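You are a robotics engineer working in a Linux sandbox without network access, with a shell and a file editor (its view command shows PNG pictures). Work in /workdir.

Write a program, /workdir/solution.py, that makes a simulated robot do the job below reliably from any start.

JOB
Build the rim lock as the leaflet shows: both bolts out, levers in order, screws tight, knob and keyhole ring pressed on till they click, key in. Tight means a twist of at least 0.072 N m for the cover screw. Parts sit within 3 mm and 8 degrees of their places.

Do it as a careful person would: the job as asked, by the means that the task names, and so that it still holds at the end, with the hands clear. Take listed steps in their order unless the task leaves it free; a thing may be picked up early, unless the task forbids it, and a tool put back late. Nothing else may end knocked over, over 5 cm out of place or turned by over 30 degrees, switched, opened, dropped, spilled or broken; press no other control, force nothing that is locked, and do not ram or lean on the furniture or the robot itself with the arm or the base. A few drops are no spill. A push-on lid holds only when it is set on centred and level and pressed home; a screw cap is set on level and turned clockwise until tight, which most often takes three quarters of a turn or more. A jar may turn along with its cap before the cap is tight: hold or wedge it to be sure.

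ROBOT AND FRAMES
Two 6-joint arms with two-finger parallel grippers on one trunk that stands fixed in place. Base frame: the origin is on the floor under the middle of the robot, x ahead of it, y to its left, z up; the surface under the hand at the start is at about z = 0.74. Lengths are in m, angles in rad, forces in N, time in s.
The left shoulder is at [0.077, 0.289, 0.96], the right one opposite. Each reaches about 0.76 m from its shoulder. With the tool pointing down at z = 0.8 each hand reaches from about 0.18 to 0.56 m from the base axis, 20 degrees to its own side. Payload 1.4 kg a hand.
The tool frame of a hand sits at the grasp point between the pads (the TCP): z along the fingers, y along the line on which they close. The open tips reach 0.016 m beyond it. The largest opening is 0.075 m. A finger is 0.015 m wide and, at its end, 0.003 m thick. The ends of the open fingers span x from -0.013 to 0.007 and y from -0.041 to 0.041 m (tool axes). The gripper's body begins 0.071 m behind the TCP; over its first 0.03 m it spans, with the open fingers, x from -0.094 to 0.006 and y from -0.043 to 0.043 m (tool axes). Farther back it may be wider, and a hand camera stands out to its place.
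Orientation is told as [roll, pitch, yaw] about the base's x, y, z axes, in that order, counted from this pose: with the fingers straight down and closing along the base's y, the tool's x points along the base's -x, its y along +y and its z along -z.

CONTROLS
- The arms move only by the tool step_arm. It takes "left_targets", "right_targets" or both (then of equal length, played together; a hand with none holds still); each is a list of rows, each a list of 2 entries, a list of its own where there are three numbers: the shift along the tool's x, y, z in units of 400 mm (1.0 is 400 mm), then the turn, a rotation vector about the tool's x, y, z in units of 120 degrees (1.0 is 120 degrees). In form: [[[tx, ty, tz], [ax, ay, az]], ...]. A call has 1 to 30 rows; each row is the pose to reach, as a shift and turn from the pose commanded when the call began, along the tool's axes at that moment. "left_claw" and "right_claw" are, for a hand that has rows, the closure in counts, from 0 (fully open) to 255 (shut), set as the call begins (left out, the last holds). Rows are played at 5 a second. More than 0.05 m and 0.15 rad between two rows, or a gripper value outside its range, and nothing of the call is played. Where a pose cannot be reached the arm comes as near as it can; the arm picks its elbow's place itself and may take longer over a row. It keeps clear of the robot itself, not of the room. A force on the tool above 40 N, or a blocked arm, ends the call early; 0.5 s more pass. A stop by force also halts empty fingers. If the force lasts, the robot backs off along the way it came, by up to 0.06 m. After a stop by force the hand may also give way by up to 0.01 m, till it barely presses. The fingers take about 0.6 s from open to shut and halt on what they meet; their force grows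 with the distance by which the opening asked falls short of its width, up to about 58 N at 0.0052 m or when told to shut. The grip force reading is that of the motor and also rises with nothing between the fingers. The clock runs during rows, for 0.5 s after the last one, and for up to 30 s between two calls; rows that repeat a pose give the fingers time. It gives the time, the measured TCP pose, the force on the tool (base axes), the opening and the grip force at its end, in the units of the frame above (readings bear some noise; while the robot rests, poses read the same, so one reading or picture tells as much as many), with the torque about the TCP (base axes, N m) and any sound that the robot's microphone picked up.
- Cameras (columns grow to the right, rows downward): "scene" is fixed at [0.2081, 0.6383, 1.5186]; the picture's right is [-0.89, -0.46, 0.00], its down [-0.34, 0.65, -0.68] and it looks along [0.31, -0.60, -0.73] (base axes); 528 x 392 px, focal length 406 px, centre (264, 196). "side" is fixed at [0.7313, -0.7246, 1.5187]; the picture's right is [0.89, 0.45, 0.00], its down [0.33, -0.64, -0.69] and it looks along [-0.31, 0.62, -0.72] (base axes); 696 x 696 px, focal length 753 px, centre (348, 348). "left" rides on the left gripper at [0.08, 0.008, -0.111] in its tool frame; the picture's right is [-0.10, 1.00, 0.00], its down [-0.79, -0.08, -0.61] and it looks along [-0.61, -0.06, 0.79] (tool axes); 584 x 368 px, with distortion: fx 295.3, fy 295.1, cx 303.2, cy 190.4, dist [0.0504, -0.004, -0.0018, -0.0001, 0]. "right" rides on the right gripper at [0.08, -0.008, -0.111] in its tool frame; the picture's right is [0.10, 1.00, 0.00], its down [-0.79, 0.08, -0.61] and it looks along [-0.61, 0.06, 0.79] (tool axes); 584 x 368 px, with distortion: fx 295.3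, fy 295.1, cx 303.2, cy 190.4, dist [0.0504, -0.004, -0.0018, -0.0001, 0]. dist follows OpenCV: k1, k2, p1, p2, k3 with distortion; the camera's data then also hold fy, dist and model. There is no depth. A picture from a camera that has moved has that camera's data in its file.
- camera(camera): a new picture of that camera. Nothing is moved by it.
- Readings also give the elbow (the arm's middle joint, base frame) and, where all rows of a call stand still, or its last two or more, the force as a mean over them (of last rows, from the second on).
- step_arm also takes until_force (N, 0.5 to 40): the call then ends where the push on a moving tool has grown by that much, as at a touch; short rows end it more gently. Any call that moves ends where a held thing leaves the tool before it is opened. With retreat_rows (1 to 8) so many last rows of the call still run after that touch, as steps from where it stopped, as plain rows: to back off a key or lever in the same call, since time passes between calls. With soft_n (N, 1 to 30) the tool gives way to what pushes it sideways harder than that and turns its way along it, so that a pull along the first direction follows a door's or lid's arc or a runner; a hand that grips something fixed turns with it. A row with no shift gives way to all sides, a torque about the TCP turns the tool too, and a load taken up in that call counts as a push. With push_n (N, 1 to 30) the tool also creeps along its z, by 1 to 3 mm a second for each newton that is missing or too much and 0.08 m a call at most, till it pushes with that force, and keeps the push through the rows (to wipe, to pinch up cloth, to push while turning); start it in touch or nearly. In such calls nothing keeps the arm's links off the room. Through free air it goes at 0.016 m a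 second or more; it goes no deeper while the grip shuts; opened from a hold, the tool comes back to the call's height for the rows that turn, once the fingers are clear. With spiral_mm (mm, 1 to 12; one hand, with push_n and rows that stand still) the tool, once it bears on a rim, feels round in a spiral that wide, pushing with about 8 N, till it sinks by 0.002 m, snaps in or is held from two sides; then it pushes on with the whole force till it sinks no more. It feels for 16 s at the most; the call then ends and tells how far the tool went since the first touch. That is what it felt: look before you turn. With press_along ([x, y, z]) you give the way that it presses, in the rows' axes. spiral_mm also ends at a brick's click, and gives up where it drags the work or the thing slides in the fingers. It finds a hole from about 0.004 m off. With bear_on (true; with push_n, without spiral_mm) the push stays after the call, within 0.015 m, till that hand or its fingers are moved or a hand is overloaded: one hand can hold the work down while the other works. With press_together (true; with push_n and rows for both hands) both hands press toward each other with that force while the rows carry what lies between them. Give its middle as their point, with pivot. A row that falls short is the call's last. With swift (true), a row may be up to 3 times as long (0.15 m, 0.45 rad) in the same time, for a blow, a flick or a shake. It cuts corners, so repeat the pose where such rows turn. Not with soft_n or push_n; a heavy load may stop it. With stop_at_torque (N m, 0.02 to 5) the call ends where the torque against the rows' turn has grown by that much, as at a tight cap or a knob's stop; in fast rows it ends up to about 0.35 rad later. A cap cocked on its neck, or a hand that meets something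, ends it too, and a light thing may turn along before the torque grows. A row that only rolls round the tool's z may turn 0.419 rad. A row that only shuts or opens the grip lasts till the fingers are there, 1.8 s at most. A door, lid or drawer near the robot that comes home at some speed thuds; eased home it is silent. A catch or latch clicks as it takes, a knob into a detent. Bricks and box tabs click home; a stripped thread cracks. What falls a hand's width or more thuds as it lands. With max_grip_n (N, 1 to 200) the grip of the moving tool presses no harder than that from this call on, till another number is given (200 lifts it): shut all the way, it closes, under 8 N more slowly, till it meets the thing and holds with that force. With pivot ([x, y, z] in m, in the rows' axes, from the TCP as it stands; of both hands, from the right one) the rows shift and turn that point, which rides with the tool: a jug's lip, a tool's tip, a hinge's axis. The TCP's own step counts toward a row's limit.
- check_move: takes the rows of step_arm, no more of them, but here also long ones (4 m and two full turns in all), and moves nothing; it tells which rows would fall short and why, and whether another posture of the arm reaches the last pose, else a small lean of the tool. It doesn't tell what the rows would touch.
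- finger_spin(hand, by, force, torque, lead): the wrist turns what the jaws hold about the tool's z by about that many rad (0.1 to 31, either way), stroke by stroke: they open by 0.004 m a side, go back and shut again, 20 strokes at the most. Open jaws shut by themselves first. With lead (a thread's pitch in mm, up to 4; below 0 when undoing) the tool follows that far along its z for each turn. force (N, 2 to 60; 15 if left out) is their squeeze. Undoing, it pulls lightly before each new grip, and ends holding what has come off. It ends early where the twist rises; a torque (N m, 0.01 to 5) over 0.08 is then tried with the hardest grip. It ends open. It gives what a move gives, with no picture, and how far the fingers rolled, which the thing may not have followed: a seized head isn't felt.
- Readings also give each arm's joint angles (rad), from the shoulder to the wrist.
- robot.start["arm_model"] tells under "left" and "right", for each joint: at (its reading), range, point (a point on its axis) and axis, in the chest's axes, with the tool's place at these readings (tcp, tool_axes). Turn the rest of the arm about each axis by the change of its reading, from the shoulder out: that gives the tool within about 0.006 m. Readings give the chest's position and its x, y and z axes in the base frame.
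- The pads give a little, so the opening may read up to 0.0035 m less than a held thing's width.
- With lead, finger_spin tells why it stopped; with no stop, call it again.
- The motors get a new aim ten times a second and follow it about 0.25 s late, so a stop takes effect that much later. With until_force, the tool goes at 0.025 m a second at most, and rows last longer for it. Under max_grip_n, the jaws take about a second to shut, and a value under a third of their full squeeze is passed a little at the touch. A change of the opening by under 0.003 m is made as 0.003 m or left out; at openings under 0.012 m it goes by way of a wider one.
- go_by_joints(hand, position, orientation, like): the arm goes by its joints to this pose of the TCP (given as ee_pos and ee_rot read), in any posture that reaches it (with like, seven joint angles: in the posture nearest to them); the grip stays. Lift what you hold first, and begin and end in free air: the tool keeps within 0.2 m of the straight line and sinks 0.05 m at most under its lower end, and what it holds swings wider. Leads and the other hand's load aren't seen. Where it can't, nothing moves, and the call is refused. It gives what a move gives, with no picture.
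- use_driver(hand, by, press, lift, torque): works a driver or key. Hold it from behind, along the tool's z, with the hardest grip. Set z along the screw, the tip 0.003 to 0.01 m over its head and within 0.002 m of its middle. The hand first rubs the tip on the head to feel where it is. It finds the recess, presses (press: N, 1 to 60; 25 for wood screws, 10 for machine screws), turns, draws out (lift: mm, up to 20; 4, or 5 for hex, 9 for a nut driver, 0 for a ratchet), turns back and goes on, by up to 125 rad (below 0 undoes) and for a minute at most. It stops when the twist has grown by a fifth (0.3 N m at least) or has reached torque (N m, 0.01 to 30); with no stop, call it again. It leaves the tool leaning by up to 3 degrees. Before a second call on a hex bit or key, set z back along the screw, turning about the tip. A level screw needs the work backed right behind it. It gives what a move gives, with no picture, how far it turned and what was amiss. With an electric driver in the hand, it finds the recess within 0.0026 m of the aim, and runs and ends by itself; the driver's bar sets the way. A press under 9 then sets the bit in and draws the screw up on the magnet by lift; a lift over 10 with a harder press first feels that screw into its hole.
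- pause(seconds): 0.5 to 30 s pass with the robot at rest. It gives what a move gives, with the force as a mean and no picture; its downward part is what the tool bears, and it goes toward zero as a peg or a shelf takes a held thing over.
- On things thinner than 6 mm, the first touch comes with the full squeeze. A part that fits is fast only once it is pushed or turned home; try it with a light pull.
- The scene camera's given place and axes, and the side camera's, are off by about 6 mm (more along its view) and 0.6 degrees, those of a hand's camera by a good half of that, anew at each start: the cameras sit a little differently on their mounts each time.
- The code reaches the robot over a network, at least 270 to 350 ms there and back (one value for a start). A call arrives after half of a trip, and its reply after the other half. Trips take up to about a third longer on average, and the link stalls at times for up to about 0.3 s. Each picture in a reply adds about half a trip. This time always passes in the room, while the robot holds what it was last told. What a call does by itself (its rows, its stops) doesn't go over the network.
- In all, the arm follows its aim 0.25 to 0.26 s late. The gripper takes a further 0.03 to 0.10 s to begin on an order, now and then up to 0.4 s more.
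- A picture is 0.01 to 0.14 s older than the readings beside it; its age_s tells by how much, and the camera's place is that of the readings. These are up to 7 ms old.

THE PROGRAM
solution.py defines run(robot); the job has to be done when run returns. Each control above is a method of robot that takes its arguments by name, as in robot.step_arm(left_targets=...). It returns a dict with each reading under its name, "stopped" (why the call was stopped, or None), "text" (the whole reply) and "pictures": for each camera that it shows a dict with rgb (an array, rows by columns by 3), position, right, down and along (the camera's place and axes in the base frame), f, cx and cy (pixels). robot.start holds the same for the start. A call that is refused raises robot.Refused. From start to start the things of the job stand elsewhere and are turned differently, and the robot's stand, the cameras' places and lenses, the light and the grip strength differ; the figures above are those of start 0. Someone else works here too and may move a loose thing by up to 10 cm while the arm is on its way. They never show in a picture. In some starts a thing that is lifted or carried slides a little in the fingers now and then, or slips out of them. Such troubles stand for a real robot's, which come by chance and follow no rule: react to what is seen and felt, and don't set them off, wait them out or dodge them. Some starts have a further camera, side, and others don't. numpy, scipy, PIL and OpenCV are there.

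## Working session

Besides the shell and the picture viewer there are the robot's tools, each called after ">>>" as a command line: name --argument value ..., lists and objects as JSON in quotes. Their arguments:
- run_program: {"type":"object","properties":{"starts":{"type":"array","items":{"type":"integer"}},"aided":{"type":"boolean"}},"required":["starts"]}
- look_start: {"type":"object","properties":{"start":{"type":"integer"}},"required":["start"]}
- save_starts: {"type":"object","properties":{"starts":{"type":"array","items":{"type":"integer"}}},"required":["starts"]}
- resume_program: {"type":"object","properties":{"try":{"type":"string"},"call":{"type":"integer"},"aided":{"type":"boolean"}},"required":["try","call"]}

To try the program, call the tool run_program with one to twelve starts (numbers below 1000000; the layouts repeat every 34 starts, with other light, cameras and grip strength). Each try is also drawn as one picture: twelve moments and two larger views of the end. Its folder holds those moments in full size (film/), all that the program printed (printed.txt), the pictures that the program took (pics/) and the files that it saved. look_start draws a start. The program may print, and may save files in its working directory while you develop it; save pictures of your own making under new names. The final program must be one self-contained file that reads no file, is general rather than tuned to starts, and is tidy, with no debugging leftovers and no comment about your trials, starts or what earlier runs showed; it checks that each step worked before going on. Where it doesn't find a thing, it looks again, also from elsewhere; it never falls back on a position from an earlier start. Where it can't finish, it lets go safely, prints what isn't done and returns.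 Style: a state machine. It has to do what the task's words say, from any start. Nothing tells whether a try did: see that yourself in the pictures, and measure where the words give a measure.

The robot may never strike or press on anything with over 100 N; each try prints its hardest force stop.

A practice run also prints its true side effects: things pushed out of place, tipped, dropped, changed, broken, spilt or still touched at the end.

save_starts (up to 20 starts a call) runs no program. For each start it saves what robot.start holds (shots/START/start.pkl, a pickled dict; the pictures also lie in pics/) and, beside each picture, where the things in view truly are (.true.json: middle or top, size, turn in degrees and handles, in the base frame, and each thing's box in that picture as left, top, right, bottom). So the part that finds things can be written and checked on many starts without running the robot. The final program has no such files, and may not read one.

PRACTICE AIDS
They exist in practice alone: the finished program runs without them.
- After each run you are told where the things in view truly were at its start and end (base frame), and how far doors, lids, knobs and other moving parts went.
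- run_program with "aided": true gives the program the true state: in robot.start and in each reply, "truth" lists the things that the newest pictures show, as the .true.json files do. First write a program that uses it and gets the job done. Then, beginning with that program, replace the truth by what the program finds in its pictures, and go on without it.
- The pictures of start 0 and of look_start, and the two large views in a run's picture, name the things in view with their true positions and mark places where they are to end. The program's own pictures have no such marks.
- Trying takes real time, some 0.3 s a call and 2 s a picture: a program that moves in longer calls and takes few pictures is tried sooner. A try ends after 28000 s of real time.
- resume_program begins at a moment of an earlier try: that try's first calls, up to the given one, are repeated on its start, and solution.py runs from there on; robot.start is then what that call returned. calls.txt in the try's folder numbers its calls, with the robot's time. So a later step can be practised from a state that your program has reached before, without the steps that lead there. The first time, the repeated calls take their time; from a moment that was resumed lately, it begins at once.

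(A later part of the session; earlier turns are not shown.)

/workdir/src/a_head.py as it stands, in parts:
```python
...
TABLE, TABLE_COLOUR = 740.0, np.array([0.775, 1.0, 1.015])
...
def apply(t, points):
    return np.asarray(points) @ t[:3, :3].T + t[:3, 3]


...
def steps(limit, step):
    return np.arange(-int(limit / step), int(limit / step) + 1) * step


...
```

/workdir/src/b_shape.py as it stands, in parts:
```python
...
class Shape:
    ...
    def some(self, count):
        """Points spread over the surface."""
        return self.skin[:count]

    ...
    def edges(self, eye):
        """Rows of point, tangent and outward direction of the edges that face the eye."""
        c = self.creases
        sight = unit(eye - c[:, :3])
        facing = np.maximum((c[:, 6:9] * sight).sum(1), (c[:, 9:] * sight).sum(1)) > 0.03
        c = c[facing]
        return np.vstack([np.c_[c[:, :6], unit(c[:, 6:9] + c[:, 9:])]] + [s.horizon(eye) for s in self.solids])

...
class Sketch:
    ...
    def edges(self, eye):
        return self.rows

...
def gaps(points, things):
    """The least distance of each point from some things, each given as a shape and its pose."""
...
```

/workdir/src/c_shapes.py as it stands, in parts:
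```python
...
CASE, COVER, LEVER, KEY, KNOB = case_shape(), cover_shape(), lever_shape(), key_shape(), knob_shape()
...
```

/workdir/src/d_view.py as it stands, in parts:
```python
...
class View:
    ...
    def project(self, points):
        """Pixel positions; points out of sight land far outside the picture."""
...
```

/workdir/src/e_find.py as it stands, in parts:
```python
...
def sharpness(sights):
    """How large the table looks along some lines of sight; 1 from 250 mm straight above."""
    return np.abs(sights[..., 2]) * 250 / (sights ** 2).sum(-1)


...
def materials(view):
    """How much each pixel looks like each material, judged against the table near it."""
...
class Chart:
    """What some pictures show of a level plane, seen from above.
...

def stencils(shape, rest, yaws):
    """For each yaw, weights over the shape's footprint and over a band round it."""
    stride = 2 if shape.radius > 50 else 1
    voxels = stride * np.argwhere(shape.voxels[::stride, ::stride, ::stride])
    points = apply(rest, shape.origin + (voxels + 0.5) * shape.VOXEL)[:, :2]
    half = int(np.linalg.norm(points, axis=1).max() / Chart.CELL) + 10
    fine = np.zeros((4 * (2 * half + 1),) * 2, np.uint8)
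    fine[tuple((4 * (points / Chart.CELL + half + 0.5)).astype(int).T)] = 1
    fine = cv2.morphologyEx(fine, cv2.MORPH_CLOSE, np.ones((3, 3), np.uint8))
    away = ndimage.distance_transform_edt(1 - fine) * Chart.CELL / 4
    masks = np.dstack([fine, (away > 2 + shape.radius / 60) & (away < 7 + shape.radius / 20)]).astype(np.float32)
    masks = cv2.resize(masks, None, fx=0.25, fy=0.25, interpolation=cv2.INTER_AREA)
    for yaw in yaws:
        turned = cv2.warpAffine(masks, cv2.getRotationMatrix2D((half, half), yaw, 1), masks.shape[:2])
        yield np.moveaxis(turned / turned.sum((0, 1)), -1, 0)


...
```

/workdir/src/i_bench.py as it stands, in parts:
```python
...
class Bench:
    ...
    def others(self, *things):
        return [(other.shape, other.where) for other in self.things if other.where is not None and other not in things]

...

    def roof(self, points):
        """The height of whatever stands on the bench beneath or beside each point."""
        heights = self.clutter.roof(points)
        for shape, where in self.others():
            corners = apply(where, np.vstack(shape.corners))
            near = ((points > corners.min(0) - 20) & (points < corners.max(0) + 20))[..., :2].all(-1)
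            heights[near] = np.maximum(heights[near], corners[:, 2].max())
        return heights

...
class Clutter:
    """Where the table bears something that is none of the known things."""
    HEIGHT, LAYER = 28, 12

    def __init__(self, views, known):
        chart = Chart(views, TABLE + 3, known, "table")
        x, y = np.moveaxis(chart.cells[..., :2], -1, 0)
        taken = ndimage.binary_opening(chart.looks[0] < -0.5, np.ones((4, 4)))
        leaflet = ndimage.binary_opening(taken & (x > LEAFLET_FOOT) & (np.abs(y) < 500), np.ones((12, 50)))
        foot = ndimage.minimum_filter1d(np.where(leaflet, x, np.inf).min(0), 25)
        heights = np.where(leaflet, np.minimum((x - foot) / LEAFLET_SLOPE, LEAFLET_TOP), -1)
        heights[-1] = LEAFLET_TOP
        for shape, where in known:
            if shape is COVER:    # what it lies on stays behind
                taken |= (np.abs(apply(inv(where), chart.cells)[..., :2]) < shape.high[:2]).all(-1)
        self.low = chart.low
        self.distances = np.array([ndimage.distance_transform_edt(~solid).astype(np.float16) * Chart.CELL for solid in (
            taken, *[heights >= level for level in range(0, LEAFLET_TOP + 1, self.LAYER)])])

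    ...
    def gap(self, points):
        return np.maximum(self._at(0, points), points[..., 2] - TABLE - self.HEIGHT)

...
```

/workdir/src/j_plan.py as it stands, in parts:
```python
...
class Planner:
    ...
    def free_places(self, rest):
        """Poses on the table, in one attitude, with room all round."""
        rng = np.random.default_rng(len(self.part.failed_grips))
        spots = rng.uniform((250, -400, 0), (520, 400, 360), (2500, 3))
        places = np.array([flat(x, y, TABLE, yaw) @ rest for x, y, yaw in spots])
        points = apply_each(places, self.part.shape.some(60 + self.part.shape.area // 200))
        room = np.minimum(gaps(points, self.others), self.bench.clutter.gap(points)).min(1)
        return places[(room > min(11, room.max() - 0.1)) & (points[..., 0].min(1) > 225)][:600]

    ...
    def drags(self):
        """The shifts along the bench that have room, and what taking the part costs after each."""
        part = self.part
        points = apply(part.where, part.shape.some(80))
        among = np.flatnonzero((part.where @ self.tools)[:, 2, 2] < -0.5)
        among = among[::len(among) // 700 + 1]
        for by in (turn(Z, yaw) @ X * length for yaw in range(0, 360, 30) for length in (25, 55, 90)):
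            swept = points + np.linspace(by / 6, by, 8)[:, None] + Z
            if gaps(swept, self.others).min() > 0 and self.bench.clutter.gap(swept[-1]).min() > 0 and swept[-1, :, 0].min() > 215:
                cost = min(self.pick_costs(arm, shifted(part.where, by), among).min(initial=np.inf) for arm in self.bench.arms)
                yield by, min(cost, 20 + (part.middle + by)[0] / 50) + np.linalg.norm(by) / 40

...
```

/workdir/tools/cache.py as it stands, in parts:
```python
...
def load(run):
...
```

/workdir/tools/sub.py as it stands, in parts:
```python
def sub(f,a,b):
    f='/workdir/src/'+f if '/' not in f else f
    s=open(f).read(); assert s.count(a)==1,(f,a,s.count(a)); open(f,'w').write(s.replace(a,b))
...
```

```bash
cd /workdir && cat src/g_parts.py src/k_hold.py
```

```text
# ---------------------------------------------------------------- the parts and how to hold them

PAD = np.array([(x, 0, z) for z in np.arange(16, -12, -0.25) for x in np.arange(-27, 5.6, 0.25)
                if x >= -5.2 - (16 - z) * 0.8])
TILTS = steps(60, 7.5)
ASIDE = np.arange(-45, 1, 7.5)    # at these tilts the camera sees a rod in the fingers from its side
SPINS = [flat(0, 0, 0, yaw) for yaw in range(0, 360, 15)]


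@dataclass
class Grip:
    tool: np.ndarray    # the tool's pose in the part's frame
    width: float
    slack: float        # how much wider than that the fingers come to it
    cost: float
    final: bool         # the part can be put home in this grip


def pinches(point, across, width, beyond, cost=0.0, final=True, down=-Z, tilts=TILTS, leans=(0,), slack=8.0):
    """Grips that close along `across` on a point, with the fingertips that far beyond it."""
    grips = []
    for tilt in tilts:
        r = turn(Y, tilt)
        depths = PAD @ r[2]
        spot = PAD[np.abs(depths - depths.max() + beyond) < 0.2].mean(0)
        for y, lean in itertools.product((across, -across), leans):
            axes = np.c_[np.cross(y, down), y, down] @ turn(X, lean)
            grips.append(Grip(pose(point - axes @ r @ spot, axes @ r), width, slack,
                              cost + (lean / 12) ** 2, final and not lean))
    return grips


def round_about(point, width, beyond, yaws, cost=0.0, tilts=TILTS):
    return [grip for yaw in yaws for grip in pinches(point, turn(Z, yaw) @ X, width, beyond, cost, tilts=tilts)]


def any_way(point, across, width, beyond, cost=1.0, down=-Z, thin=False):
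    """Grips from all sides on a line through a part. They only serve to carry it.

    A leaning hand has to go deeper for both fingers to meet the edges of a thin part.
    """
    return [grip for quarter in range(4) for lean in np.array([-1, 0, 1]) * (12 if thin else 15)
            for grip in pinches(point, across, width, beyond + thin * abs(lean) * width / 115, cost, False,
                                turn(across, 90 * quarter) @ down, steps(45, 15), [lean])]


def askew(point, width, beyond, down):
    """Grips on a lying rod that bring it round as the fingers close."""
    return [grip for skew in (-40, -20, 20, 40)
            for grip in pinches(point, turn(down, skew) @ X, width, beyond, 1.5 + (skew / 25) ** 2, False, down,
                                steps(45, 15), (-15, 0, 15), 10 + abs(skew) / 4)]


def lying(shape, rotation=np.eye(3), height=0.0):
    """The pose in which a shape, so turned, rests with its middle over the origin."""
    corners = np.vstack(shape.corners) @ rotation.T
    low, high = corners.min(0), corners.max(0)
    return pose((*-(low + high)[:2] / 2, height - low[2]), rotation)


@dataclass(eq=False)
class Thing:
    """Something on the bench, and how to know it in a picture."""
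    name: str
    shape: Shape
    colour: str
    rests: list = None          # poses in which it may lie, the likeliest first
    mark: Shape = None          # the piece of it that has the colour, if not all
    ground: str = "table"       # what is seen round that piece; None for anything else
    cue: str = "shade"          # what shows its edges best against the table
    rock: float = 0.0           # mm and degrees by which it may lie off its resting pose
    twins: list = None          # turns that leave it as it was
    where: np.ndarray = None
    tumbled: bool = False       # it lies in none of its resting poses

    def __post_init__(self):
        self.rests = self.rests or [lying(self.shape)]
        self.twins = np.array(self.twins or [pose()])

    @property
    def middle(self):
        return apply(self.where, self.shape.centre)

    @property
    def looseness(self):
        """The spread of its pose, in base axes, about a fair guess of where it lies."""
        return sigmas((5, 5, self.rock or 0.3), (self.rock or 0.2, self.rock or 0.2, 8))

    @property
    def least_score(self):
        """The share of its edges that has to show for it to count as seen."""
        return {"steel": 0.12 + self.shape.radius / 400, "brass": 0.35, "any": 0.45}.get(self.colour, 0.28)

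    def nearest_rest(self, where):
        """The resting pose that is nearest to a fitted one."""
        rest, twin = min(itertools.product(self.rests, self.twins), key=lambda pair: np.linalg.norm(
            (pair[0][2] - (where @ pair[1])[2] + (0, 0, 0, TABLE)) * (50, 50, 50, 1)))
        turned = (where @ twin)[:3, :3] @ rest[:3, :3].T
        place = flat(0, 0, TABLE, heading(turned[:2, 0] + turned[1::-1, 1] * (1, -1))) @ rest @ inv(twin)
        return shifted(place, (apply(where, self.shape.centre) - apply(place, self.shape.centre)) * (1, 1, 0))

    def rests_at(self, where, within):
        """Tells whether a pose is within about so many mm of a resting one."""
        shift, angle = self.apart(where, self.nearest_rest(where))
        return shift < within + self.rock and angle < within * (2 + 40 / self.shape.radius) + self.rock

    def at_rest(self, where):
        return where if self.rock or self.tumbled else self.nearest_rest(where)

    def lay(self, where, within):
        """Takes it to lie at a pose, or in the nearest resting pose if that is within so many mm."""
        self.tumbled = not self.rests_at(where, within)
        self.where = self.at_rest(where)

    def is_round(self, where):
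        return len(self.twins) >= len(SPINS) and abs(where[2, 2]) > 0.9

    def apart(self, a, b):
        """By how many mm and degrees two poses of it differ."""
        shift = np.linalg.norm(twist_between(a, b, self.shape.centre)[:3])
        if len(self.twins) >= len(SPINS):
            cosine = a[:3, 2] @ b[:3, 2]
            return shift, np.degrees(np.arccos(min(1.0, abs(cosine) if self.shape in (SPRING, RING) else cosine)))
        return shift, min(angle_between(a @ twin, b) for twin in self.twins)


@dataclass(eq=False)
class Part(Thing):
    """A piece of the lock, and how it goes in."""
    home: np.ndarray = None     # its pose in the case's frame
    entry: float = 0.0          # how far above its home it begins to be guided
    drop: float = 0.0           # how far above its home the fingers may stop
    enough: float = 2.5         # up to this far above its home it may be let go
    proud: float = 2.2          # up to this far above its home it counts as being in, if not yet fast
    weight: float = 0.2
    slides: bool = False        # nothing holds it in its place along its x
    tip: tuple = (0, 0, 0)      # the point of it that has the least room going in
    grips: list = None
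    finish: str = None          # "screw" or "press", if it has to be made fast
    failed_grips: list = field(default_factory=list)
    found_at: list = field(default_factory=list)
    last_seen: np.ndarray = field(default_factory=lambda: flat(400, 0, TABLE + 100))
    fast: bool = False
    fitted: bool = False

    def is_in(self, home):
        """Tells whether it has gone into its place, whether or not it has been made fast."""
        shift = twist_between(home, self.where, self.shape.centre)
        return np.hypot(*shift[:2]) < 2.4 and -2.5 < shift[2] < self.proud and self.apart(home, self.where)[1] < 6.5

    def shunned(self, tools):
        """An extra cost on the grips that are like one that has failed."""
        return sum(1.5 * np.exp(((tools[:, :3, :3] * t[:3, :3]).sum((1, 2)) - 3) * 4) for t in self.failed_grips)


def fixtures():
    return (Thing("case", CASE, "dark", [pose()], mark=Shape(box(-75, 75, -56, 56, 8, RIM)), ground="warm"),
            Thing("lever rack", RACK, "warm"), Thing("spindle stand", STAND, "warm"),
            Thing("screwdriver", DRIVER, "any", [lying(DRIVER, turn(Y, 92))], ground=None, twins=SPINS))


def works():
    """The parts that go into the case, in the leaflet's order."""
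    yield Part("deadbolt", DEADBOLT, "brass", home=pose((*PIVOT, FLOOR)), entry=19, weight=1.45, slides=True, tip=(30, 0, 0),
               grips=pinches((78, 0, 9), Y, 24, 3) + pinches((101, 0, 10), Y, 24, 2, 1)
               + pinches((88.5, 0, 10), X, 36.1, 4, 0.3) + any_way((80, 0, 8), Y, 24, 3)
               + any_way((80, 0, 8), Z, 16, 3, down=Y) + any_way((35, 0, 1.5), Y, 20, 2, 2))
    tail = Shape(Prism(arc(0, 0, 9.5, 98, 262) + [(31, -13.8), (31, 10), (20.3, 12.3)], 0, 3))
    flat_grips = (pinches((42, 0, 1.5), Y, 28, 2.0) + pinches((42, 0, 1.5), Y, 28, 1.3, 0.5)
                  + pinches((12.4, 0, 1.5), X, 43.8, 1.3, 4, False, slack=4.5)
                  + pinches((60, 0, 1.5), X, 8, 1.3, 9, False, slack=4.5)
                  + any_way((42, 0, 1.5), Y, 28, 2, 2, thin=True) + any_way((55, 0, 1.5), Y, 28, 1.5, 2, thin=True)
                  + any_way((0, 0, 1.5), Y, 19.2, 1.5, 2, thin=True) + any_way((20, 0, 1.5), Z, 3, 0.5, 2, Y))
    for k, colour in enumerate(("red", "yellow", "green", "blue", "white")):
        yield Part(f"{colour} lever", LEVER, colour, [lying(LEVER, height=14), lying(LEVER)], tail, None,
                   home=pose((*PIVOT, 15 + 3 * k)), entry=16 - 3 * k, drop=0.3, enough=min(4, 14.4 - 3 * k), weight=0.4,
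                   grips=flat_grips)
    yield Part("latch", LATCH, "brass", home=pose((-55.5, LATCH_LINE, FLOOR)), entry=19, weight=0.85, slides=True, tip=(85, 0, 0),
               grips=pinches((66, 0, 1.8), Y, 10, 1.8, 0.8) + pinches((127.5, 7, 11), X, 34, 2.5, 0.5)
               + any_way((119, 0, 8), Y, 20, 3, 0.5) + any_way((119, 0, 8), Z, 16, 3, down=Y)
               + any_way((85, 0, 1.8), Y, 10, 1.8))
    yield Part("follower", FOLLOWER, "brass", home=flat(*HUB, FLOOR, -90), entry=9, enough=1,
               grips=round_about((0, 0, 15.3), 17.8, 2.7, range(0, 180, 15), 0.4)
               + round_about((0, 0, 13), 17.8, 4, range(60, 121, 15)) + any_way((0, 0, 9), Y, 17.8, 3)
               + any_way((0, 0, 9), Z, 18, 3, down=Y) + any_way((23, 0, 9.5), Y, 7, 2.5, 2))
    yield Part("spring", SPRING, "steel", [lying(SPRING, turn(Y, 90), 0.4)], cue="tint",
               twins=[spin @ pose(r=turn(X, flip)) for spin in SPINS[::2] for flip in (0, 180)],
               home=pose((40.5, LATCH_LINE, 21.5), turn(Y, 90)), entry=12.5, drop=2, enough=4.5, proud=5.7,
               grips=pinches((0, 0, 0), Y, 12, 2.5, down=X) + pinches((0, 0, 0), Y, 12, 2.5, 0.7, down=X, slack=4.5)
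               + any_way((0, 0, 8), Y, 12, 3) + pinches((0, 0, 0), Z, 27, 3.5, 2, False, down=X))


def trim():
    """The cover and what goes onto it, in the leaflet's order."""
    yield Part("cover", COVER, "dark", [lying(COVER, height=8)], rock=12, home=pose((0, 0, RIM)), entry=4.3,
               enough=2, weight=2.9, tip=(-46, 0, 0),
               grips=[grip for off in steps(75, 15) for grip in round_about((*HUB, 9), 23.8, 5, [22 + off], (off / 35) ** 2)])
    level = turn(X, 79.5) @ -Z
    by_head = (pinches((0, 0, 15.9), X, 8.8, 3.5, tilts=[0]) + pinches((0, 0, 15.9), X, 8.8, 4, 1, down=level)
               + pinches((0, 0, 15.9), X, 8.8, 3.2, 1.2, False, level, leans=steps(20, 10))
               + askew((0, 0, 15.9), 8.8, 3.2, level)
               + pinches((0, 0, 8.9), np.cross(level, X), 17.8, 2.4, 3, False, level, steps(45, 15), (-15, 0, 15)))
    for name, hole in zip(("first", "second"), SCREW_HOLES):
        yield Part(f"{name} screw", SCREW, "steel", [lying(SCREW, turn(X, -79.5))], cue="tint", twins=SPINS,
                   home=pose((*hole, LID - 14)), entry=14, drop=6, enough=9.2, proud=9.5, grips=by_head, finish="screw")
    upright = [grip for tilt in (*ASIDE, 7.5) for cost in [(tilt / 30) ** 2 + (tilt > 0) / 2]
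               for grip in pinches((0, 0, 32), X, 8, 7, cost, tilts=[tilt])
               + round_about((0, 0, 43), 7.7, 8, range(15, 90, 15), cost + 2.5, [tilt])]
    yield Part("spindle", SPINDLE, "steel", twins=SPINS[::6], home=flat(*HUB, FLOOR), entry=33.5, drop=11, enough=13.5,
               grips=upright + pinches((0, 0, 49), X, 7.7, 3.5, 4, down=Y) + any_way((0, 0, 20), X, 8, 3.5)
               + any_way((0, 0, 47), X, 7.7, 3.5))
    yield Part("rose", ROSE, "brass", twins=SPINS, home=pose((*HUB, LID)), entry=11.5, enough=4, weight=0.45,
               grips=pinches((0, 0, 1.2), X, 46, 1.2) + pinches((0, 0, 1.2), X, 46, 3, 1, False, Z)
               + pinches((0, 0, 1.2), X, 46, 3, 2, False, Y))
    yield Part("keyhole ring", RING, "brass", twins=SPINS + [spin @ pose(9 * Z, turn(X, 180)) for spin in SPINS],
               home=pose((*RING_SEAT, LID)), entry=4.2, proud=3.5, finish="press",
               grips=pinches((0, 0, 6.3), X, 32, 3.2) + pinches((0, 0, 4.5), X, 32, 3, 1, False, Y))
    slanting = [grip for slope, width in ((30, 45.2), (45, 41.3), (60, 36.9)) for grip in pinches(
        (0, 0, 32.3), turn(Y, slope) @ X, width, 8, slope / 12, False, turn(Y, slope) @ -Z, steps(75, 7.5))]
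    yield Part("knob", KNOB, "white", twins=SPINS, home=pose((*HUB, 45.5)), entry=20.5, enough=15, proud=16, weight=1.4,
               finish="press", grips=pinches((0, 0, 32.3), X, 48.8, 10) + any_way((0, 0, 32.3), X, 48.8, 8)
               + any_way((0, 0, 8), X, 22.4, 4) + slanting)
    level = turn(X, 97) @ -Z
    yield Part("key", KEY, "steel", [lying(KEY, turn(X, -97))], cue="tint", home=pose((*KEYHOLE, FLOOR)), entry=26, enough=9,
               grips=pinches((0, 0, 76), Y, 3.6, 13, tilts=ASIDE) + pinches((0, 0, 73.5), X, 32, 7, 3, tilts=ASIDE)
               + pinches((0, 0, 76), Y, 3.6, 13, 5) + pinches((0, 0, 73.5), X, 32, 7, 8)
               + pinches((0, 0, 38), X, 6, 4, 0, False, level, leans=steps(30, 10))
               + pinches((0, 0, 26), X, 6, 4, 1, False, level, leans=steps(30, 10))
               + askew((0, 0, 38), 6, 4, level) + any_way((0, 0, 38), X, 6, 3, 1.5) + any_way((0, 0, 38), Y, 6, 3, 1.5))


# ---------------------------------------------------------------- a part in a hand

def track(match, guess, frame, doubt, *searches, toll=0.0):
    """Score and pose of a thing that most likely lies at the guess, but may have moved within some ranges.

    A move has to improve the score by `toll` for each mm.
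    """
    spreads = (1.5, 1, 0.7, 0.7)
    near = match.refine(guess, frame, doubt, spreads)
    best = match.score(near), near
    bar = 1.15 * best[0] + 0.03
    for ranges in searches:
        far = match.refine(match.search(guess, frame, *ranges), frame, 3 * doubt, spreads)
        score, way = match.score(far), np.linalg.norm(apply(far - near, match.shape.skin), axis=1).max()
        if score - toll * way > bar:
            best, bar = (score, far), score - toll * way
    return best


class Hold:
    """A part between the fingers of one hand."""
    SPOTS = np.dstack(np.meshgrid(steps(4, 0.25), steps(4, 0.25)))
    SWINGS, BEARING, TURNING = (2.0, 3.5, 5.0, 5.0), 0.4, 1.15

    def __init__(self, bench, arm, part, grip, where):
        """Shuts the fingers on a part that is at `where`."""
        self.bench, self.arm, self.part, self.grip = bench, arm, part, grip
        off = inv(arm.tool) @ where @ grip.tool
        self.in_hand = self.seat = pose(off[:3, 3] * (1, 0, 1), rot(rotvec(off[:3, :3]) * Y)) @ inv(grip.tool)
        arm.clicked = part.fast = False
        self.centre_search((0, 0))
        if grip.width < 13:
            arm.set_opening(0, 3)
        arm.set_opening(0)

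    def bear(self):
        self.arm.load, self.arm.weight = apply(self.in_hand, self.part.shape.some(200)), self.part.weight

    @property
    def where(self):
        return self.arm.tool @ self.in_hand

    @property
    def firm(self):
        return max(0.85 * self.grip.width - 4.3, 0.6) < self.arm.opening < self.grip.width + 2

    def tool_for(self, where):
        return where @ inv(self.in_hand)

    def inspect(self, view):
        """Measures how the part sits in the fingers, starting from where it was last seen to come to rest."""
        tool, where = self.arm.tool, self.arm.tool @ self.seat
        up = (where[:3, :3] @ self.part.home[2, :3]) if self.grip.final else Z
        frame = pose(apply(tool, Z * 10), np.c_[unit(np.cross(tool[:3, 1], up)), tool[:3, 1],
                                                unit(np.cross(np.cross(tool[:3, 1], up), tool[:3, 1]))])
        large = self.part.shape.radius > 20
        slips = [(steps(6, 1), steps(1, 1), steps(6, 2), [0], steps(12, 2), steps(2, 2)),
                 (steps(2, 1), steps(1, 1), steps(2, 2), [0], steps(6, 2), steps(20, 1))] if large else []
        score, where = track(self.bench.match([view], self.part, where), where, frame,
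                             sigmas((0.7, 0.4, 0.6), (0.7, 1.5, 1.5)), *slips, toll=0.006)
        self.in_hand = inv(tool) @ where
        shift, angle = self.part.apart(self.seat, self.in_hand)
        if large and (shift > 1.5 or angle > 2.5):
            self.seat = self.in_hand
        self.part.where = None
        self.bear()
        return score

    def seen_from(self, view):
        """Measures how the part sits in the fingers from the other hand's picture, and tells its pose in that picture."""
        guess, fingers = self.arm.tool, hand_shapes(self.arm.opening)[:2]
        match = Match([view], Group((self.part.shape, self.in_hand), *fingers))
        frame = pose(apply(guess, TIPS), view.camera[:3, :3])
        tool = match.search(guess, frame, steps(9, 1), steps(9, 1), steps(6, 3) + 3, [0], [0], steps(2, 2))
        tool = match.refine(tool, frame, sigmas(2, 1))
        sight = unit(apply(tool, TIPS) - view.eye)
        tool = shifted(tool, sight * (sight @ twist_between(tool, guess, TIPS)[:3]))    # the motors tell the distance better
        match = Match([view], self.part.shape, [(shape, tool @ where) for shape, where in fingers])
        _, where = track(match, tool @ self.in_hand, tool @ pose(10 * Z), sigmas((1, 0.5, 1), (0.5, 2, 1)),
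                         (steps(4, 1), [0], steps(4, 1), [0], steps(10, 1), [0]), toll=0.006)
        self.in_hand = self.seat = inv(tool) @ where
        return where

    # ---- feeling it into its place

    def offset(self, home):
        return apply(self.where, self.part.tip) - apply(home, self.part.tip)

    def centre_search(self, spot):
        """Sets how likely the way in is to lie at each of the spots."""
        self.belief = 1 / (1 + ((self.SPOTS - spot) ** 2).sum(-1) / 4) ** 2

    def stir(self, home, spot, heights, swings, forces):
        """Circles about a spot at some heights, twisting a little and bearing down, and tells where the part ends up."""
        part, arm, phases = self.part, self.arm, self.TURNING * np.arange(len(heights))
        tip = apply(home, part.tip)
        span = np.linalg.norm((apply(home, part.shape.skin) - tip)[:, :2], axis=1).max()
        twist = 0 if part.is_round(home) else min(0.8 / span, 0.09) / 4
        tools = [self.tool_for(nudged(home, np.r_[spot + swing * np.array([np.cos(phase), np.sin(phase)]),
                                                  height, 0, 0, twist * swing * np.sin(0.7 * phase)], tip))
                 for height, swing, phase in zip(heights, swings, phases)]
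        arm.rock(arm.aims_for([arm.tool, *tools], np.r_[0, forces], apply(self.in_hand, part.tip)))
        return self.offset(home)

    def tap(self, home, spot, rim, swing):
        """Comes down on a rim, and slides over it in a widening spiral with a light load."""
        rows = np.arange(28)
        return self.stir(home, spot, rim + np.interp(rows, (0, 2, 20, 27), (3, -1, -1, -2.5)),
                         np.interp(rows, (1, 18, 21, 27), (0, swing, swing, 0)),
                         np.interp(rows, (0, 2, 20, 27), (0, self.BEARING, self.BEARING, 1)))

    def push(self, home, start):
        rows = np.arange(10)
        return self.stir(home, start[:2], np.interp(rows, (-1, 4), (start[2], max(start[2] - 6, self.part.drop))),
                         np.interp(rows, (-1, 3, 9), (0, 1.5, 0)), np.interp(rows, (2, 8), (0, 1)))

    def feel_in(self, home):
        """Works the part down as far as it goes, trying again beside where it is held up, and tells whether it is in."""
        part, height = self.part, self.part.entry
        for swing in self.SWINGS:
            spot = self.SPOTS.reshape(-1, 2)[ndimage.gaussian_filter(self.belief, 2).argmax()]
            at = self.tap(home, spot, height, swing)
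            if height - at[2] > 4:
                self.centre_search(np.clip(0.7 * at[:2], -1.5, 1.5))
            while height - at[2] > 1.5 and at[2] > part.drop + 0.5:
                height, at = at[2], self.push(home, at)
            if np.hypot(*at[:2]) > 6.5:    # the hand has skidded, and may have turned the part in the fingers
                return False
            if (height := at[2]) < part.enough:
                return True
            self.belief *= 1 - 0.6 * np.exp(-((self.SPOTS - spot) ** 2).sum(-1) / swing) * (swing > 2)
        return height < part.proud

    def line_up(self, home):
        """Shifts a bolt, which is free to slide in its place, till it stands out as far as it should."""
        for _ in range(5):
            if abs(short := 0.4 - self.offset(home) @ home[:3, 0]) < 0.7:
                break
            goal = shifted(self.arm.tool, short * home[:3, 0] - Z)
            self.arm.ease(*glide(shifted(goal, 5 * Z), goal, 2.0, True), force=0.5)

    def let_go(self, way):
        """Opens the fingers as far as there is room, and takes them away."""
        arm = self.arm
        self.part.where, self.part.fast = self.where, arm.clicked
        arm.play([arm.reading] * 2)
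        arm.set_opening(roomiest_opening(arm.tool, self.grip.width, RELEASE, self.bench.others(self.part)))
        arm.unload()
        arm.move(shifted(arm.tool, way), 8.0)
```

```bash
cd /workdir && cat tools/cluttermaps.py tools/cache.py && ls runs | tail -40 && sed -n 1,98p src/a_head.py
```

```text
import sys,glob,pickle,numpy as np,cv2,os
ims=[]
for f in sorted(sum((glob.glob('/workdir/runs/%s*'%a) for a in sys.argv[1:]),[])):
    if not os.path.exists(f+'/clutter.pkl'): continue
    c=pickle.load(open(f+'/clutter.pkl','rb')); d=c['distances'][0]; low=c['low']
    im=np.dstack([np.where(d<1,40,np.clip(120+d.astype(int)*4,0,255))]*3).astype(np.uint8)
    for x in (170,250,300): im[int((x-low[0])/2)]=(0,0,255)
    im=cv2.resize(im[::-1,::-1][-int((600-low[0])/2):],None,fx=.62,fy=.62,interpolation=cv2.INTER_AREA); cv2.putText(im,f[-4:],(2,14),0,.5,(255,0,0)); ims.append(np.pad(im,((2,2),(2,2),(0,0))))
n=1600//ims[0].shape[1]
while len(ims)%n: ims.append(np.zeros_like(ims[0]))
cv2.imwrite('/tmp/a.png',np.vstack([np.hstack(ims[i:i+n]) for i in range(0,len(ims),n)]))
"""calibrated survey views of a run, for working on the finder offline"""
import sys; sys.path.insert(0,'/workdir/tools')
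from resurvey import *
def snaps(run): return sorted(int(os.path.basename(f)[:-4]) for f in glob.glob(f'/workdir/runs/{run}/snap/*.pkl'))
def load(run):
    for c in snaps(run):
        d=pickle.load(open(f'/workdir/runs/{run}/snap/{c}.pkl','rb'))
        if d['clutter']: break
    r=R(); r.start=d['start']=pickle.load(open(f'/workdir/runs/{run}/snap/0.pkl','rb'))['start']
    for s in('left','right'): r.start['pictures'][s]['rgb']=cv2.imread(f'/workdir/runs/{run}/pics/000_{s}.png')[:,:,::-1].copy()
    B=Job(r).bench
    nominal={a.side:a.mount.copy() for a in B.arms}; A={a.side:a for a in B.arms}
    for a,v in zip(B.arms,d['arms']): a.mount,a.errors=v['mount'],v['errors']
    last=min(r['vid'] for r in d['refs']['lock_views']); bench=[r['vid'] for r in d['refs']['bench_views']]
    calls={f:c for c,f in __import__('picfile')._map(run).items()}
    for p in pictures(run):
        p['call']=calls[p['file']]
        if p['call']>=last: break
        a=A[p['side']]; p['rgb']=cv2.imread(p['file'])[:,:,::-1].copy()
        rd=camera_pose(p)@inv(nominal[a.side]); q=a.linkage.joints(rd)[0]; a.play_taken=np.clip(a.play_taken+a.swing-q,-a.PLAY,a.PLAY); a.swing=q
        v=View(p); v.arm,v.reading,v.shapes,v.vid=a,nudged(rd,np.r_[0,0,0,Z*a.play_taken],a.linkage.base),hand_shapes(75),p['call']; a.place(v); B.views.append(v)
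    B.bench_views=[v for v in B.views if v.vid in bench]; B.old={k:t['where'] for k,t in d['things'].items()}
    for t in B.things: t.where=B.old.get(t.name)
    return B
RUNS=['035_start18','035_start21','035_start23','035_start28','035_start30','036_start102','036_start104','036_start105','036_start109','036_start110','036_start113']
if __name__=='__main__':
    for run in RUNS: B=load(run); print(run,len(B.views),len(B.bench_views),[k for k,w in B.old.items() if w is None])
046_start130
046_start132
046_start133
047_start134
047_start135
047_start136
047_start137
047_start138
047_start139
047_start140
047_start141
047_start142
047_start143
047_start144
047_start145
048_start119
048_start120
048_start130
048_start132
048_start133
048_start134
048_start137
048_start139
048_start144
048_start145
049_start137
050_start137
051_start1021
051_start1023
051_start1025
051_start1029
051_start1032
051_start1038
051_start1041
051_start1043
051_start1048
051_start1049
051_start1050
051_start1052
052_start1048
"""Builds the rim lock with two arms, guided by the hand cameras.

Lengths are in millimetres and poses are 4x4 matrices in the robot's base frame.
"""
import functools
import itertools
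import re
import zlib
from dataclasses import dataclass, field

import cv2
import numpy as np
from scipy import ndimage
from scipy.spatial import ConvexHull
from scipy.spatial.transform import Rotation

TABLE, TABLE_COLOUR = 740.0, np.array([0.775, 1.0, 1.015])
X, Y, Z = np.eye(3)
HAND_DOWN = np.diag([-1.0, 1.0, -1.0])


class Setback(Exception):
    """A step did not work out; the state machine may try it again."""


# ---------------------------------------------------------------- poses

def unit(v):
    return v / (np.linalg.norm(v, axis=-1, keepdims=True) + 1e-12)


def rot(vector):
    return Rotation.from_rotvec(vector).as_matrix()


def turn(axis, degrees):
    return rot(np.asarray(axis) * np.radians(degrees))


def rotvec(matrix):
    return Rotation.from_matrix(matrix).as_rotvec()


def pose(p=(0, 0, 0), r=None):
    t = np.eye(4)
    t[:3, 3] = p
    if r is not None:
        t[:3, :3] = r
    return t


def flat(x, y, z, yaw=0.0):
    return pose((x, y, z), turn(Z, yaw))


def inv(t):
    return pose(-t[:3, :3].T @ t[:3, 3], t[:3, :3].T)


def apply(t, points):
    return np.asarray(points) @ t[:3, :3].T + t[:3, 3]


def apply_each(poses, points):
    return points @ np.swapaxes(poses[..., :3, :3], -1, -2) + poses[..., None, :3, 3]


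def shifted(t, by):
    return pose(t[:3, 3] + by, t[:3, :3])


def nudged(t, twist, about):
    """Shifts t by twist[:3] and turns it by twist[3:] round the point `about`."""
    r = rot(twist[3:])
    return pose(about + twist[:3] + r @ (t[:3, 3] - about), r @ t[:3, :3])


def twist_between(a, b, point):
    """The shift of a point of a thing, and its turn, as it goes from pose a to pose b."""
    return np.r_[apply(b, point) - apply(a, point), rotvec(b[:3, :3] @ a[:3, :3].T)]


def angle_between(a, b):
    return np.degrees(np.linalg.norm(rotvec(a[:3, :3] @ b[:3, :3].T)))


def heading(v):
    return np.degrees(np.arctan2(v[1], v[0]))


def steps(limit, step):
    return np.arange(-int(limit / step), int(limit / step) + 1) * step


def sigmas(shift, degrees):
    return np.r_[np.ones(3) * shift, np.radians(np.ones(3) * degrees)]
```

```bash
cd /workdir && export OMP_NUM_THREADS=1 && cat > tools/edges.py <<'E'
import sys; sys.path.insert(0,'/workdir/tools')
from cache import *
out={}
for run in sys.argv[1:]:
    try: B=load(run)
    except Exception as e: print(run,e); continue
    known=[(s,w) for s,w in B.others()]
    ch=Chart(B.views,TABLE+3,known,"table")
    # raw colour chart too
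    acc=0;wt=1e-4
    for v in B.views:
        uv=v.project(ch.cells).astype(np.float32); clear=v.materials['free']
        w=cv2.remap(clear,uv,None,cv2.INTER_LINEAR)*sharpness(ch.cells-v.eye).astype(np.float32)**4
        acc=acc+cv2.remap(v.rgb,uv,None,cv2.INTER_LINEAR).astype(np.float32)*w[...,None]; wt=wt+w
    out[run]=dict(looks=ch.looks[0],low=ch.low,rgb=(acc/wt[...,None]).astype(np.uint8),things={t.name:t.where for t in B.things})
    print(run,flush=True)
pickle.dump(out,open('/tmp/edges.pkl','wb'))
E
time timeout 550 python3 tools/edges.py 051_start1021 051_start1023 051_start1025 051_start1029 051_start1032 051_start1038 051_start1041 051_start1043 051_start1048 051_start1049 051_start1050 051_start1052 047_start134 047_start135 047_start136 047_start137 047_start138 047_start139 047_start140 047_start141 047_start142 047_start143 047_start144 047_start145
cat > tools/edgeshow.py <<'E'
import pickle,numpy as np,cv2,sys
D=pickle.load(open('/tmp/edges.pkl','rb')); ims=[]
for run,d in list(D.items())[int(sys.argv[1]):int(sys.argv[2])]:
    n=130
    a=d['rgb'][:n,:,::-1].copy(); b=np.dstack([((d['looks'][:n]+1)*127).astype(np.uint8)]*3)
    im=np.vstack([a[::-1,::-1],b[::-1,::-1]]).copy(); im=cv2.resize(im,None,fx=.82,fy=.82,interpolation=cv2.INTER_AREA); cv2.putText(im,run[-4:],(2,14),0,.5,(255,0,0)); ims.append(np.pad(im,((2,2),(2,2),(0,0))))
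w=max(i.shape[1] for i in ims); ims=[np.pad(i,((0,0),(0,w-i.shape[1]),(0,0))) for i in ims]
while len(ims)%3: ims.append(np.zeros_like(ims[0]))
cv2.imwrite('/tmp/a.png',np.vstack([np.hstack(ims[i:i+3]) for i in range(0,len(ims),3)]))
E
rm -f /tmp/a.png; python3 tools/edgeshow.py 0 12
```

```text
051_start1021
051_start1023
051_start1025
051_start1029
051_start1032
051_start1038
051_start1041
051_start1043
051_start1048
051_start1049
051_start1050
051_start1052
047_start134
047_start135
047_start136
047_start137
047_start138
047_start139
047_start140
047_start141
047_start142
047_start143
047_start144
047_start145
real	2m59.665s
user	2m53.895s
sys	0m3.110s
```

View /tmp/a.png

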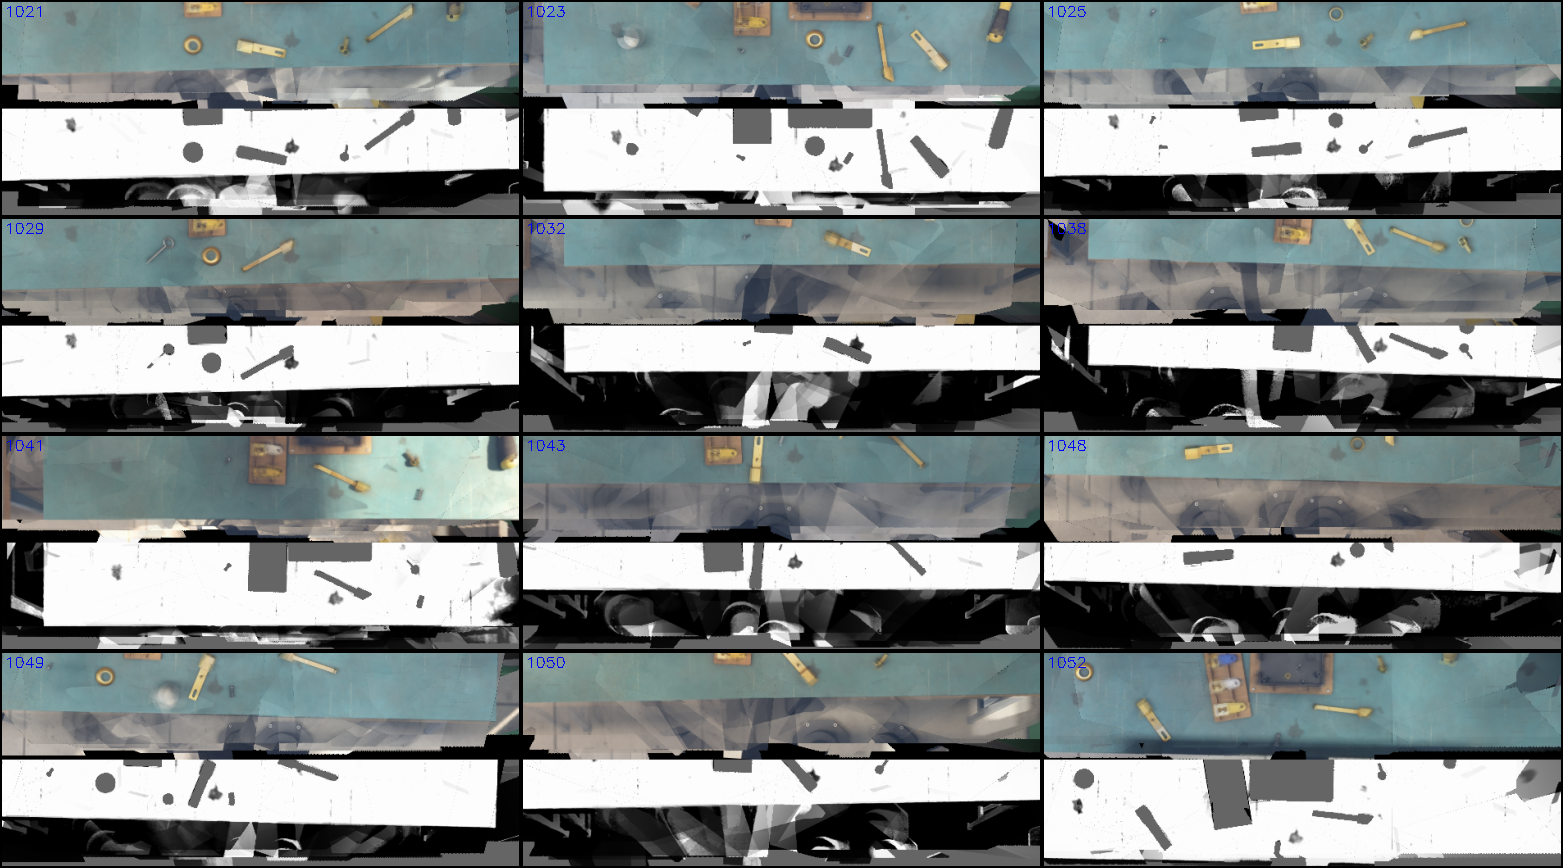

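```bash
cd /workdir && export OMP_NUM_THREADS=1 && python3 - <<'E'
import sys; sys.path.insert(0,'tools')
from sub import *
sub('src/e_find.py','''def stencils(shape, rest, yaws):''','''def front_edge(cells, looks):
    """The line x = a + b y, as (a, b), along which the cells of a chart begin to look like the table."""
    def contrast(line):
        inward = cells[:, ::8, 0] - line[0] - line[1] * cells[:, ::8, 1]
        return (looks[:, ::8] * np.sign(inward))[np.abs(inward) < 16].sum()
    return max(itertools.product(range(130, 340, 4), steps(0.07, 0.01)), key=contrast)


def stencils(shape, rest, yaws):''')
sub('src/i_bench.py','''    """Where the table bears something that is none of the known things."""''','''    """Where the table ends, or bears something that is none of the known things."""''')
sub('src/i_bench.py','''        for shape, where in known:
            if shape is COVER:''','''        self.edge = front_edge(chart.cells, chart.looks[0])
        taken |= x < self.edge[0] + self.edge[1] * y
        for shape, where in known:
            if shape is COVER:''')
sub('src/i_bench.py','''    def roof(self, points):
        tall =''','''    def inward(self, points):
        """How far points lie within the table's front edge, and clear of the robot's platform."""
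        return points[..., 0] - np.maximum(self.edge[0] + self.edge[1] * points[..., 1], 190)

    def roof(self, points):
        tall =''')
sub('src/j_plan.py','''(points[..., 0].min(1) > 225)][:600]''','''(self.bench.clutter.inward(points).min(1) > 35)][:600]''')
sub('src/j_plan.py','''            if gaps(swept, self.others).min() > 0 and self.bench.clutter.gap(swept[-1]).min() > 0 and swept[-1, :, 0].min() > 215:''','''            if min(gaps(swept, self.others).min(), clutter.gap(swept[-1]).min(), clutter.inward(swept[-1]).min() - 25) > 0:''')
sub('src/j_plan.py','''        part = self.part
        points = apply(part.where, part.shape.some(80))''','''        part, clutter = self.part, self.bench.clutter
        points = apply(part.where, part.shape.some(80))''')
E
grep -n "clutter" dev/wrap.py tools/snap.py tools/hunt.py tools/dryall.py | head -20; cat tools/hunt.py; cat > /tmp/t.py <<'E'
import sys; sys.path.insert(0,'/workdir/tools')
from resurvey import *
import time
D=pickle.load(open('/tmp/edges.pkl','rb')); ims=[]
for run,d in D.items():
    L=d['looks']; axes=[d['low'][k]+2*np.arange(L.shape[k]) for k in (0,1)]
    cells=np.dstack(np.meshgrid(*axes,indexing='ij')); t=time.time()
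    a,b=front_edge(cells,L); 
    n=120; im=d['rgb'][:n,:,::-1].copy()
    for j,y in enumerate(axes[1]):
        i=int((a+b*y-d['low'][0])/2)
        if 0<=i<n and j%6<2: im[i,j]=(0,0,255)
    im=cv2.resize(im[::-1,::-1],None,fx=.82,fy=.82,interpolation=cv2.INTER_AREA); cv2.putText(im,'%s %d %.2f'%(run[-4:],a,b),(2,14),0,.5,(255,0,0)); ims.append(np.pad(im,((2,2),(2,2),(0,0))))
print(time.time()-t)
w=max(i.shape[1] for i in ims); ims=[np.pad(i,((0,0),(0,w-i.shape[1]),(0,0))) for i in ims]
cv2.imwrite('/tmp/a.png',np.vstack([np.hstack(ims[i:i+3]) for i in range(0,len(ims),3)]))
E
rm -f /tmp/a.png; python3 /tmp/t.py
```

```text
dev/wrap.py:107:             bench={k: v for k, v in vars(b).items() if k in ('rounds',)}, clutter=b.clutter and vars(b.clutter))
dev/wrap.py:108:    if d['clutter'] and not os.path.exists('clutter.pkl'): pickle.dump({k: v if k == 'low' else np.clip(v, 0, 40).astype(np.int8) for k, v in d['clutter'].items()}, open('clutter.pkl', 'wb'))
dev/wrap.py:109:    d['clutter'] = bool(d['clutter']); d['job'] = dict(uncovered=job.uncovered, setbacks=job.setbacks)
dev/wrap.py:122:    if d['clutter']: b.clutter = Clutter.__new__(Clutter); vars(b.clutter).update(d['clutter'])
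dev/wrap.py:124:        if b.clutter: a.ground = b
tools/snap.py:6:    if d['clutter'] is True: d['clutter']=__import__('oldclutter').upgrade(pickle.load(open(f'/workdir/runs/{run}/clutter.pkl','rb')))
tools/snap.py:7:    if d['clutter']: b.clutter=Clutter.__new__(Clutter); vars(b.clutter).update(d['clutter'])
tools/snap.py:9:        if b.clutter: a.ground=b
tools/snap.py:16:        ok2=ok&((pts[...,2]-MARGIN).min(1)>TABLE-.5); ok3=ok2&(B.clutter.leaflet_gap(pts)>MARGIN).all(1)&(platform_gap(pts)>25).all(1); c=P.pick_costs(arm,p.where)
"""hunt.py RUN [k]: replays the k-th examine of a run offline"""
from ev import *
from snap import load_snap
def hunts(run):
    more=[]; events(run,more); out=[]; adds=[]
    for e,V in more:
        if e[0]=='add': adds.append((e,V))
        else: out.append((e,[a for a in adds if a[0][2] in e[2]])); 
    if not out or adds[-1][0][6]>out[-1][0][6]:
        import re; l=[x for x in open(folder(run)+'/log.txt') if 'EXAMINE [' in x][-1]; spot=np.array(list(map(float,l.split('[')[1].split(']')[0].split()))); c=int(l.split()[0])
        f=int([x for x in open(folder(run)+'/log.txt') if '== find' in x][-1].split()[0]); mine=[a for a in adds if a[0][6]>f]
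        out.append((('examine',mine[0][0][1],[a[0][2] for a in mine],spot,None,[],mine[-1][0][6]),mine))
    return out
def setup(run,e,adds):
    snaps=[int(os.path.basename(f)[:-4]) for f in glob.glob(folder(run)+'/snap/*.pkl')]; job=load_snap(os.path.basename(folder(run)),max(s for s in snaps if s<adds[0][0][6])); B=job.bench
    for t in B.things: t.where=adds[-1][0][5][t.name]
    H=Hunt(B,B.named[e[1]]); H.fresh=[]; lock=[r['vid'] for r in job.d['refs']['lock_views']]; H.lock=[]
    for (_,name,vid,bid,scene,wh,call),V in adds:
        before=bid and V[bid]
        if before: before.scene={t:scene[t.name] for t in B.things}
        v=H.add(V[vid],before or None)
        if before: H.revisited[before]=v
        else: H.fresh.append(v)
        if bid in lock: H.lock.append(v)
    B.lock_views=[b for b in H.revisited if b.vid in lock]
    H.add=lambda v,b=None:v; B.register=lambda v:v; B.look_twice=lambda *a:H.fresh[-2:]
    H.fits=[]; fit=H.fit; H.fit=lambda *a:H.fits.append(fit(*a)) or H.fits[-1]
    conv=H.convincing; H.convincing=lambda s,a:print('  score %.2f agreement %.2f'%(s,a)) or conv(s,a)
    return B,H
def pictures(B,H,spot,size=300):
    ims=[]; p=H.part; W=p.where if p.where is not None else max(H.fits,key=lambda f:f[0])[1]
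    for v in H.fresh[-2:]:
        u=v.project(spot); h=max(30,p.shape.radius*1.5*295/np.linalg.norm(v.eye-spot)); box=[u-h,u+h]
        ims.append(draw(v,[(p.shape,W)],size,0,B.others(p),box)); a=np.clip(u-h,0,[570,355]).astype(int); b=(u+h).astype(int)
        ims.append(cv2.resize((v.materials['sought']*255).astype(np.uint8)[a[1]:b[1],a[0]:b[0]],ims[-1].shape[1::-1]))
    return ims
if __name__=='__main__':
    ims=[]; labels=[]
    for arg in sys.argv[1:]:
        run,*ks=arg.split(':'); HH=hunts(run)
        for k in map(int,ks) if ks else range(len(HH)):
            e,adds=HH[k]; B,H=setup(run,e,adds); t=time.time(); r=H.examine(e[3])
            print(run,k,e[1],r,'%.1f s'%(time.time()-t),' '.join('%.2f'%s for s,_ in H.fits),r and (H.part.middle,H.part.tumbled,H.part.where[2,:3]))
            ims+=pictures(B,H,e[3],380); labels+=['%s:%d %s'%(run,k,e[1]),'','','']
    mont(ims,4,labels=labels)
0.11382269859313965
```

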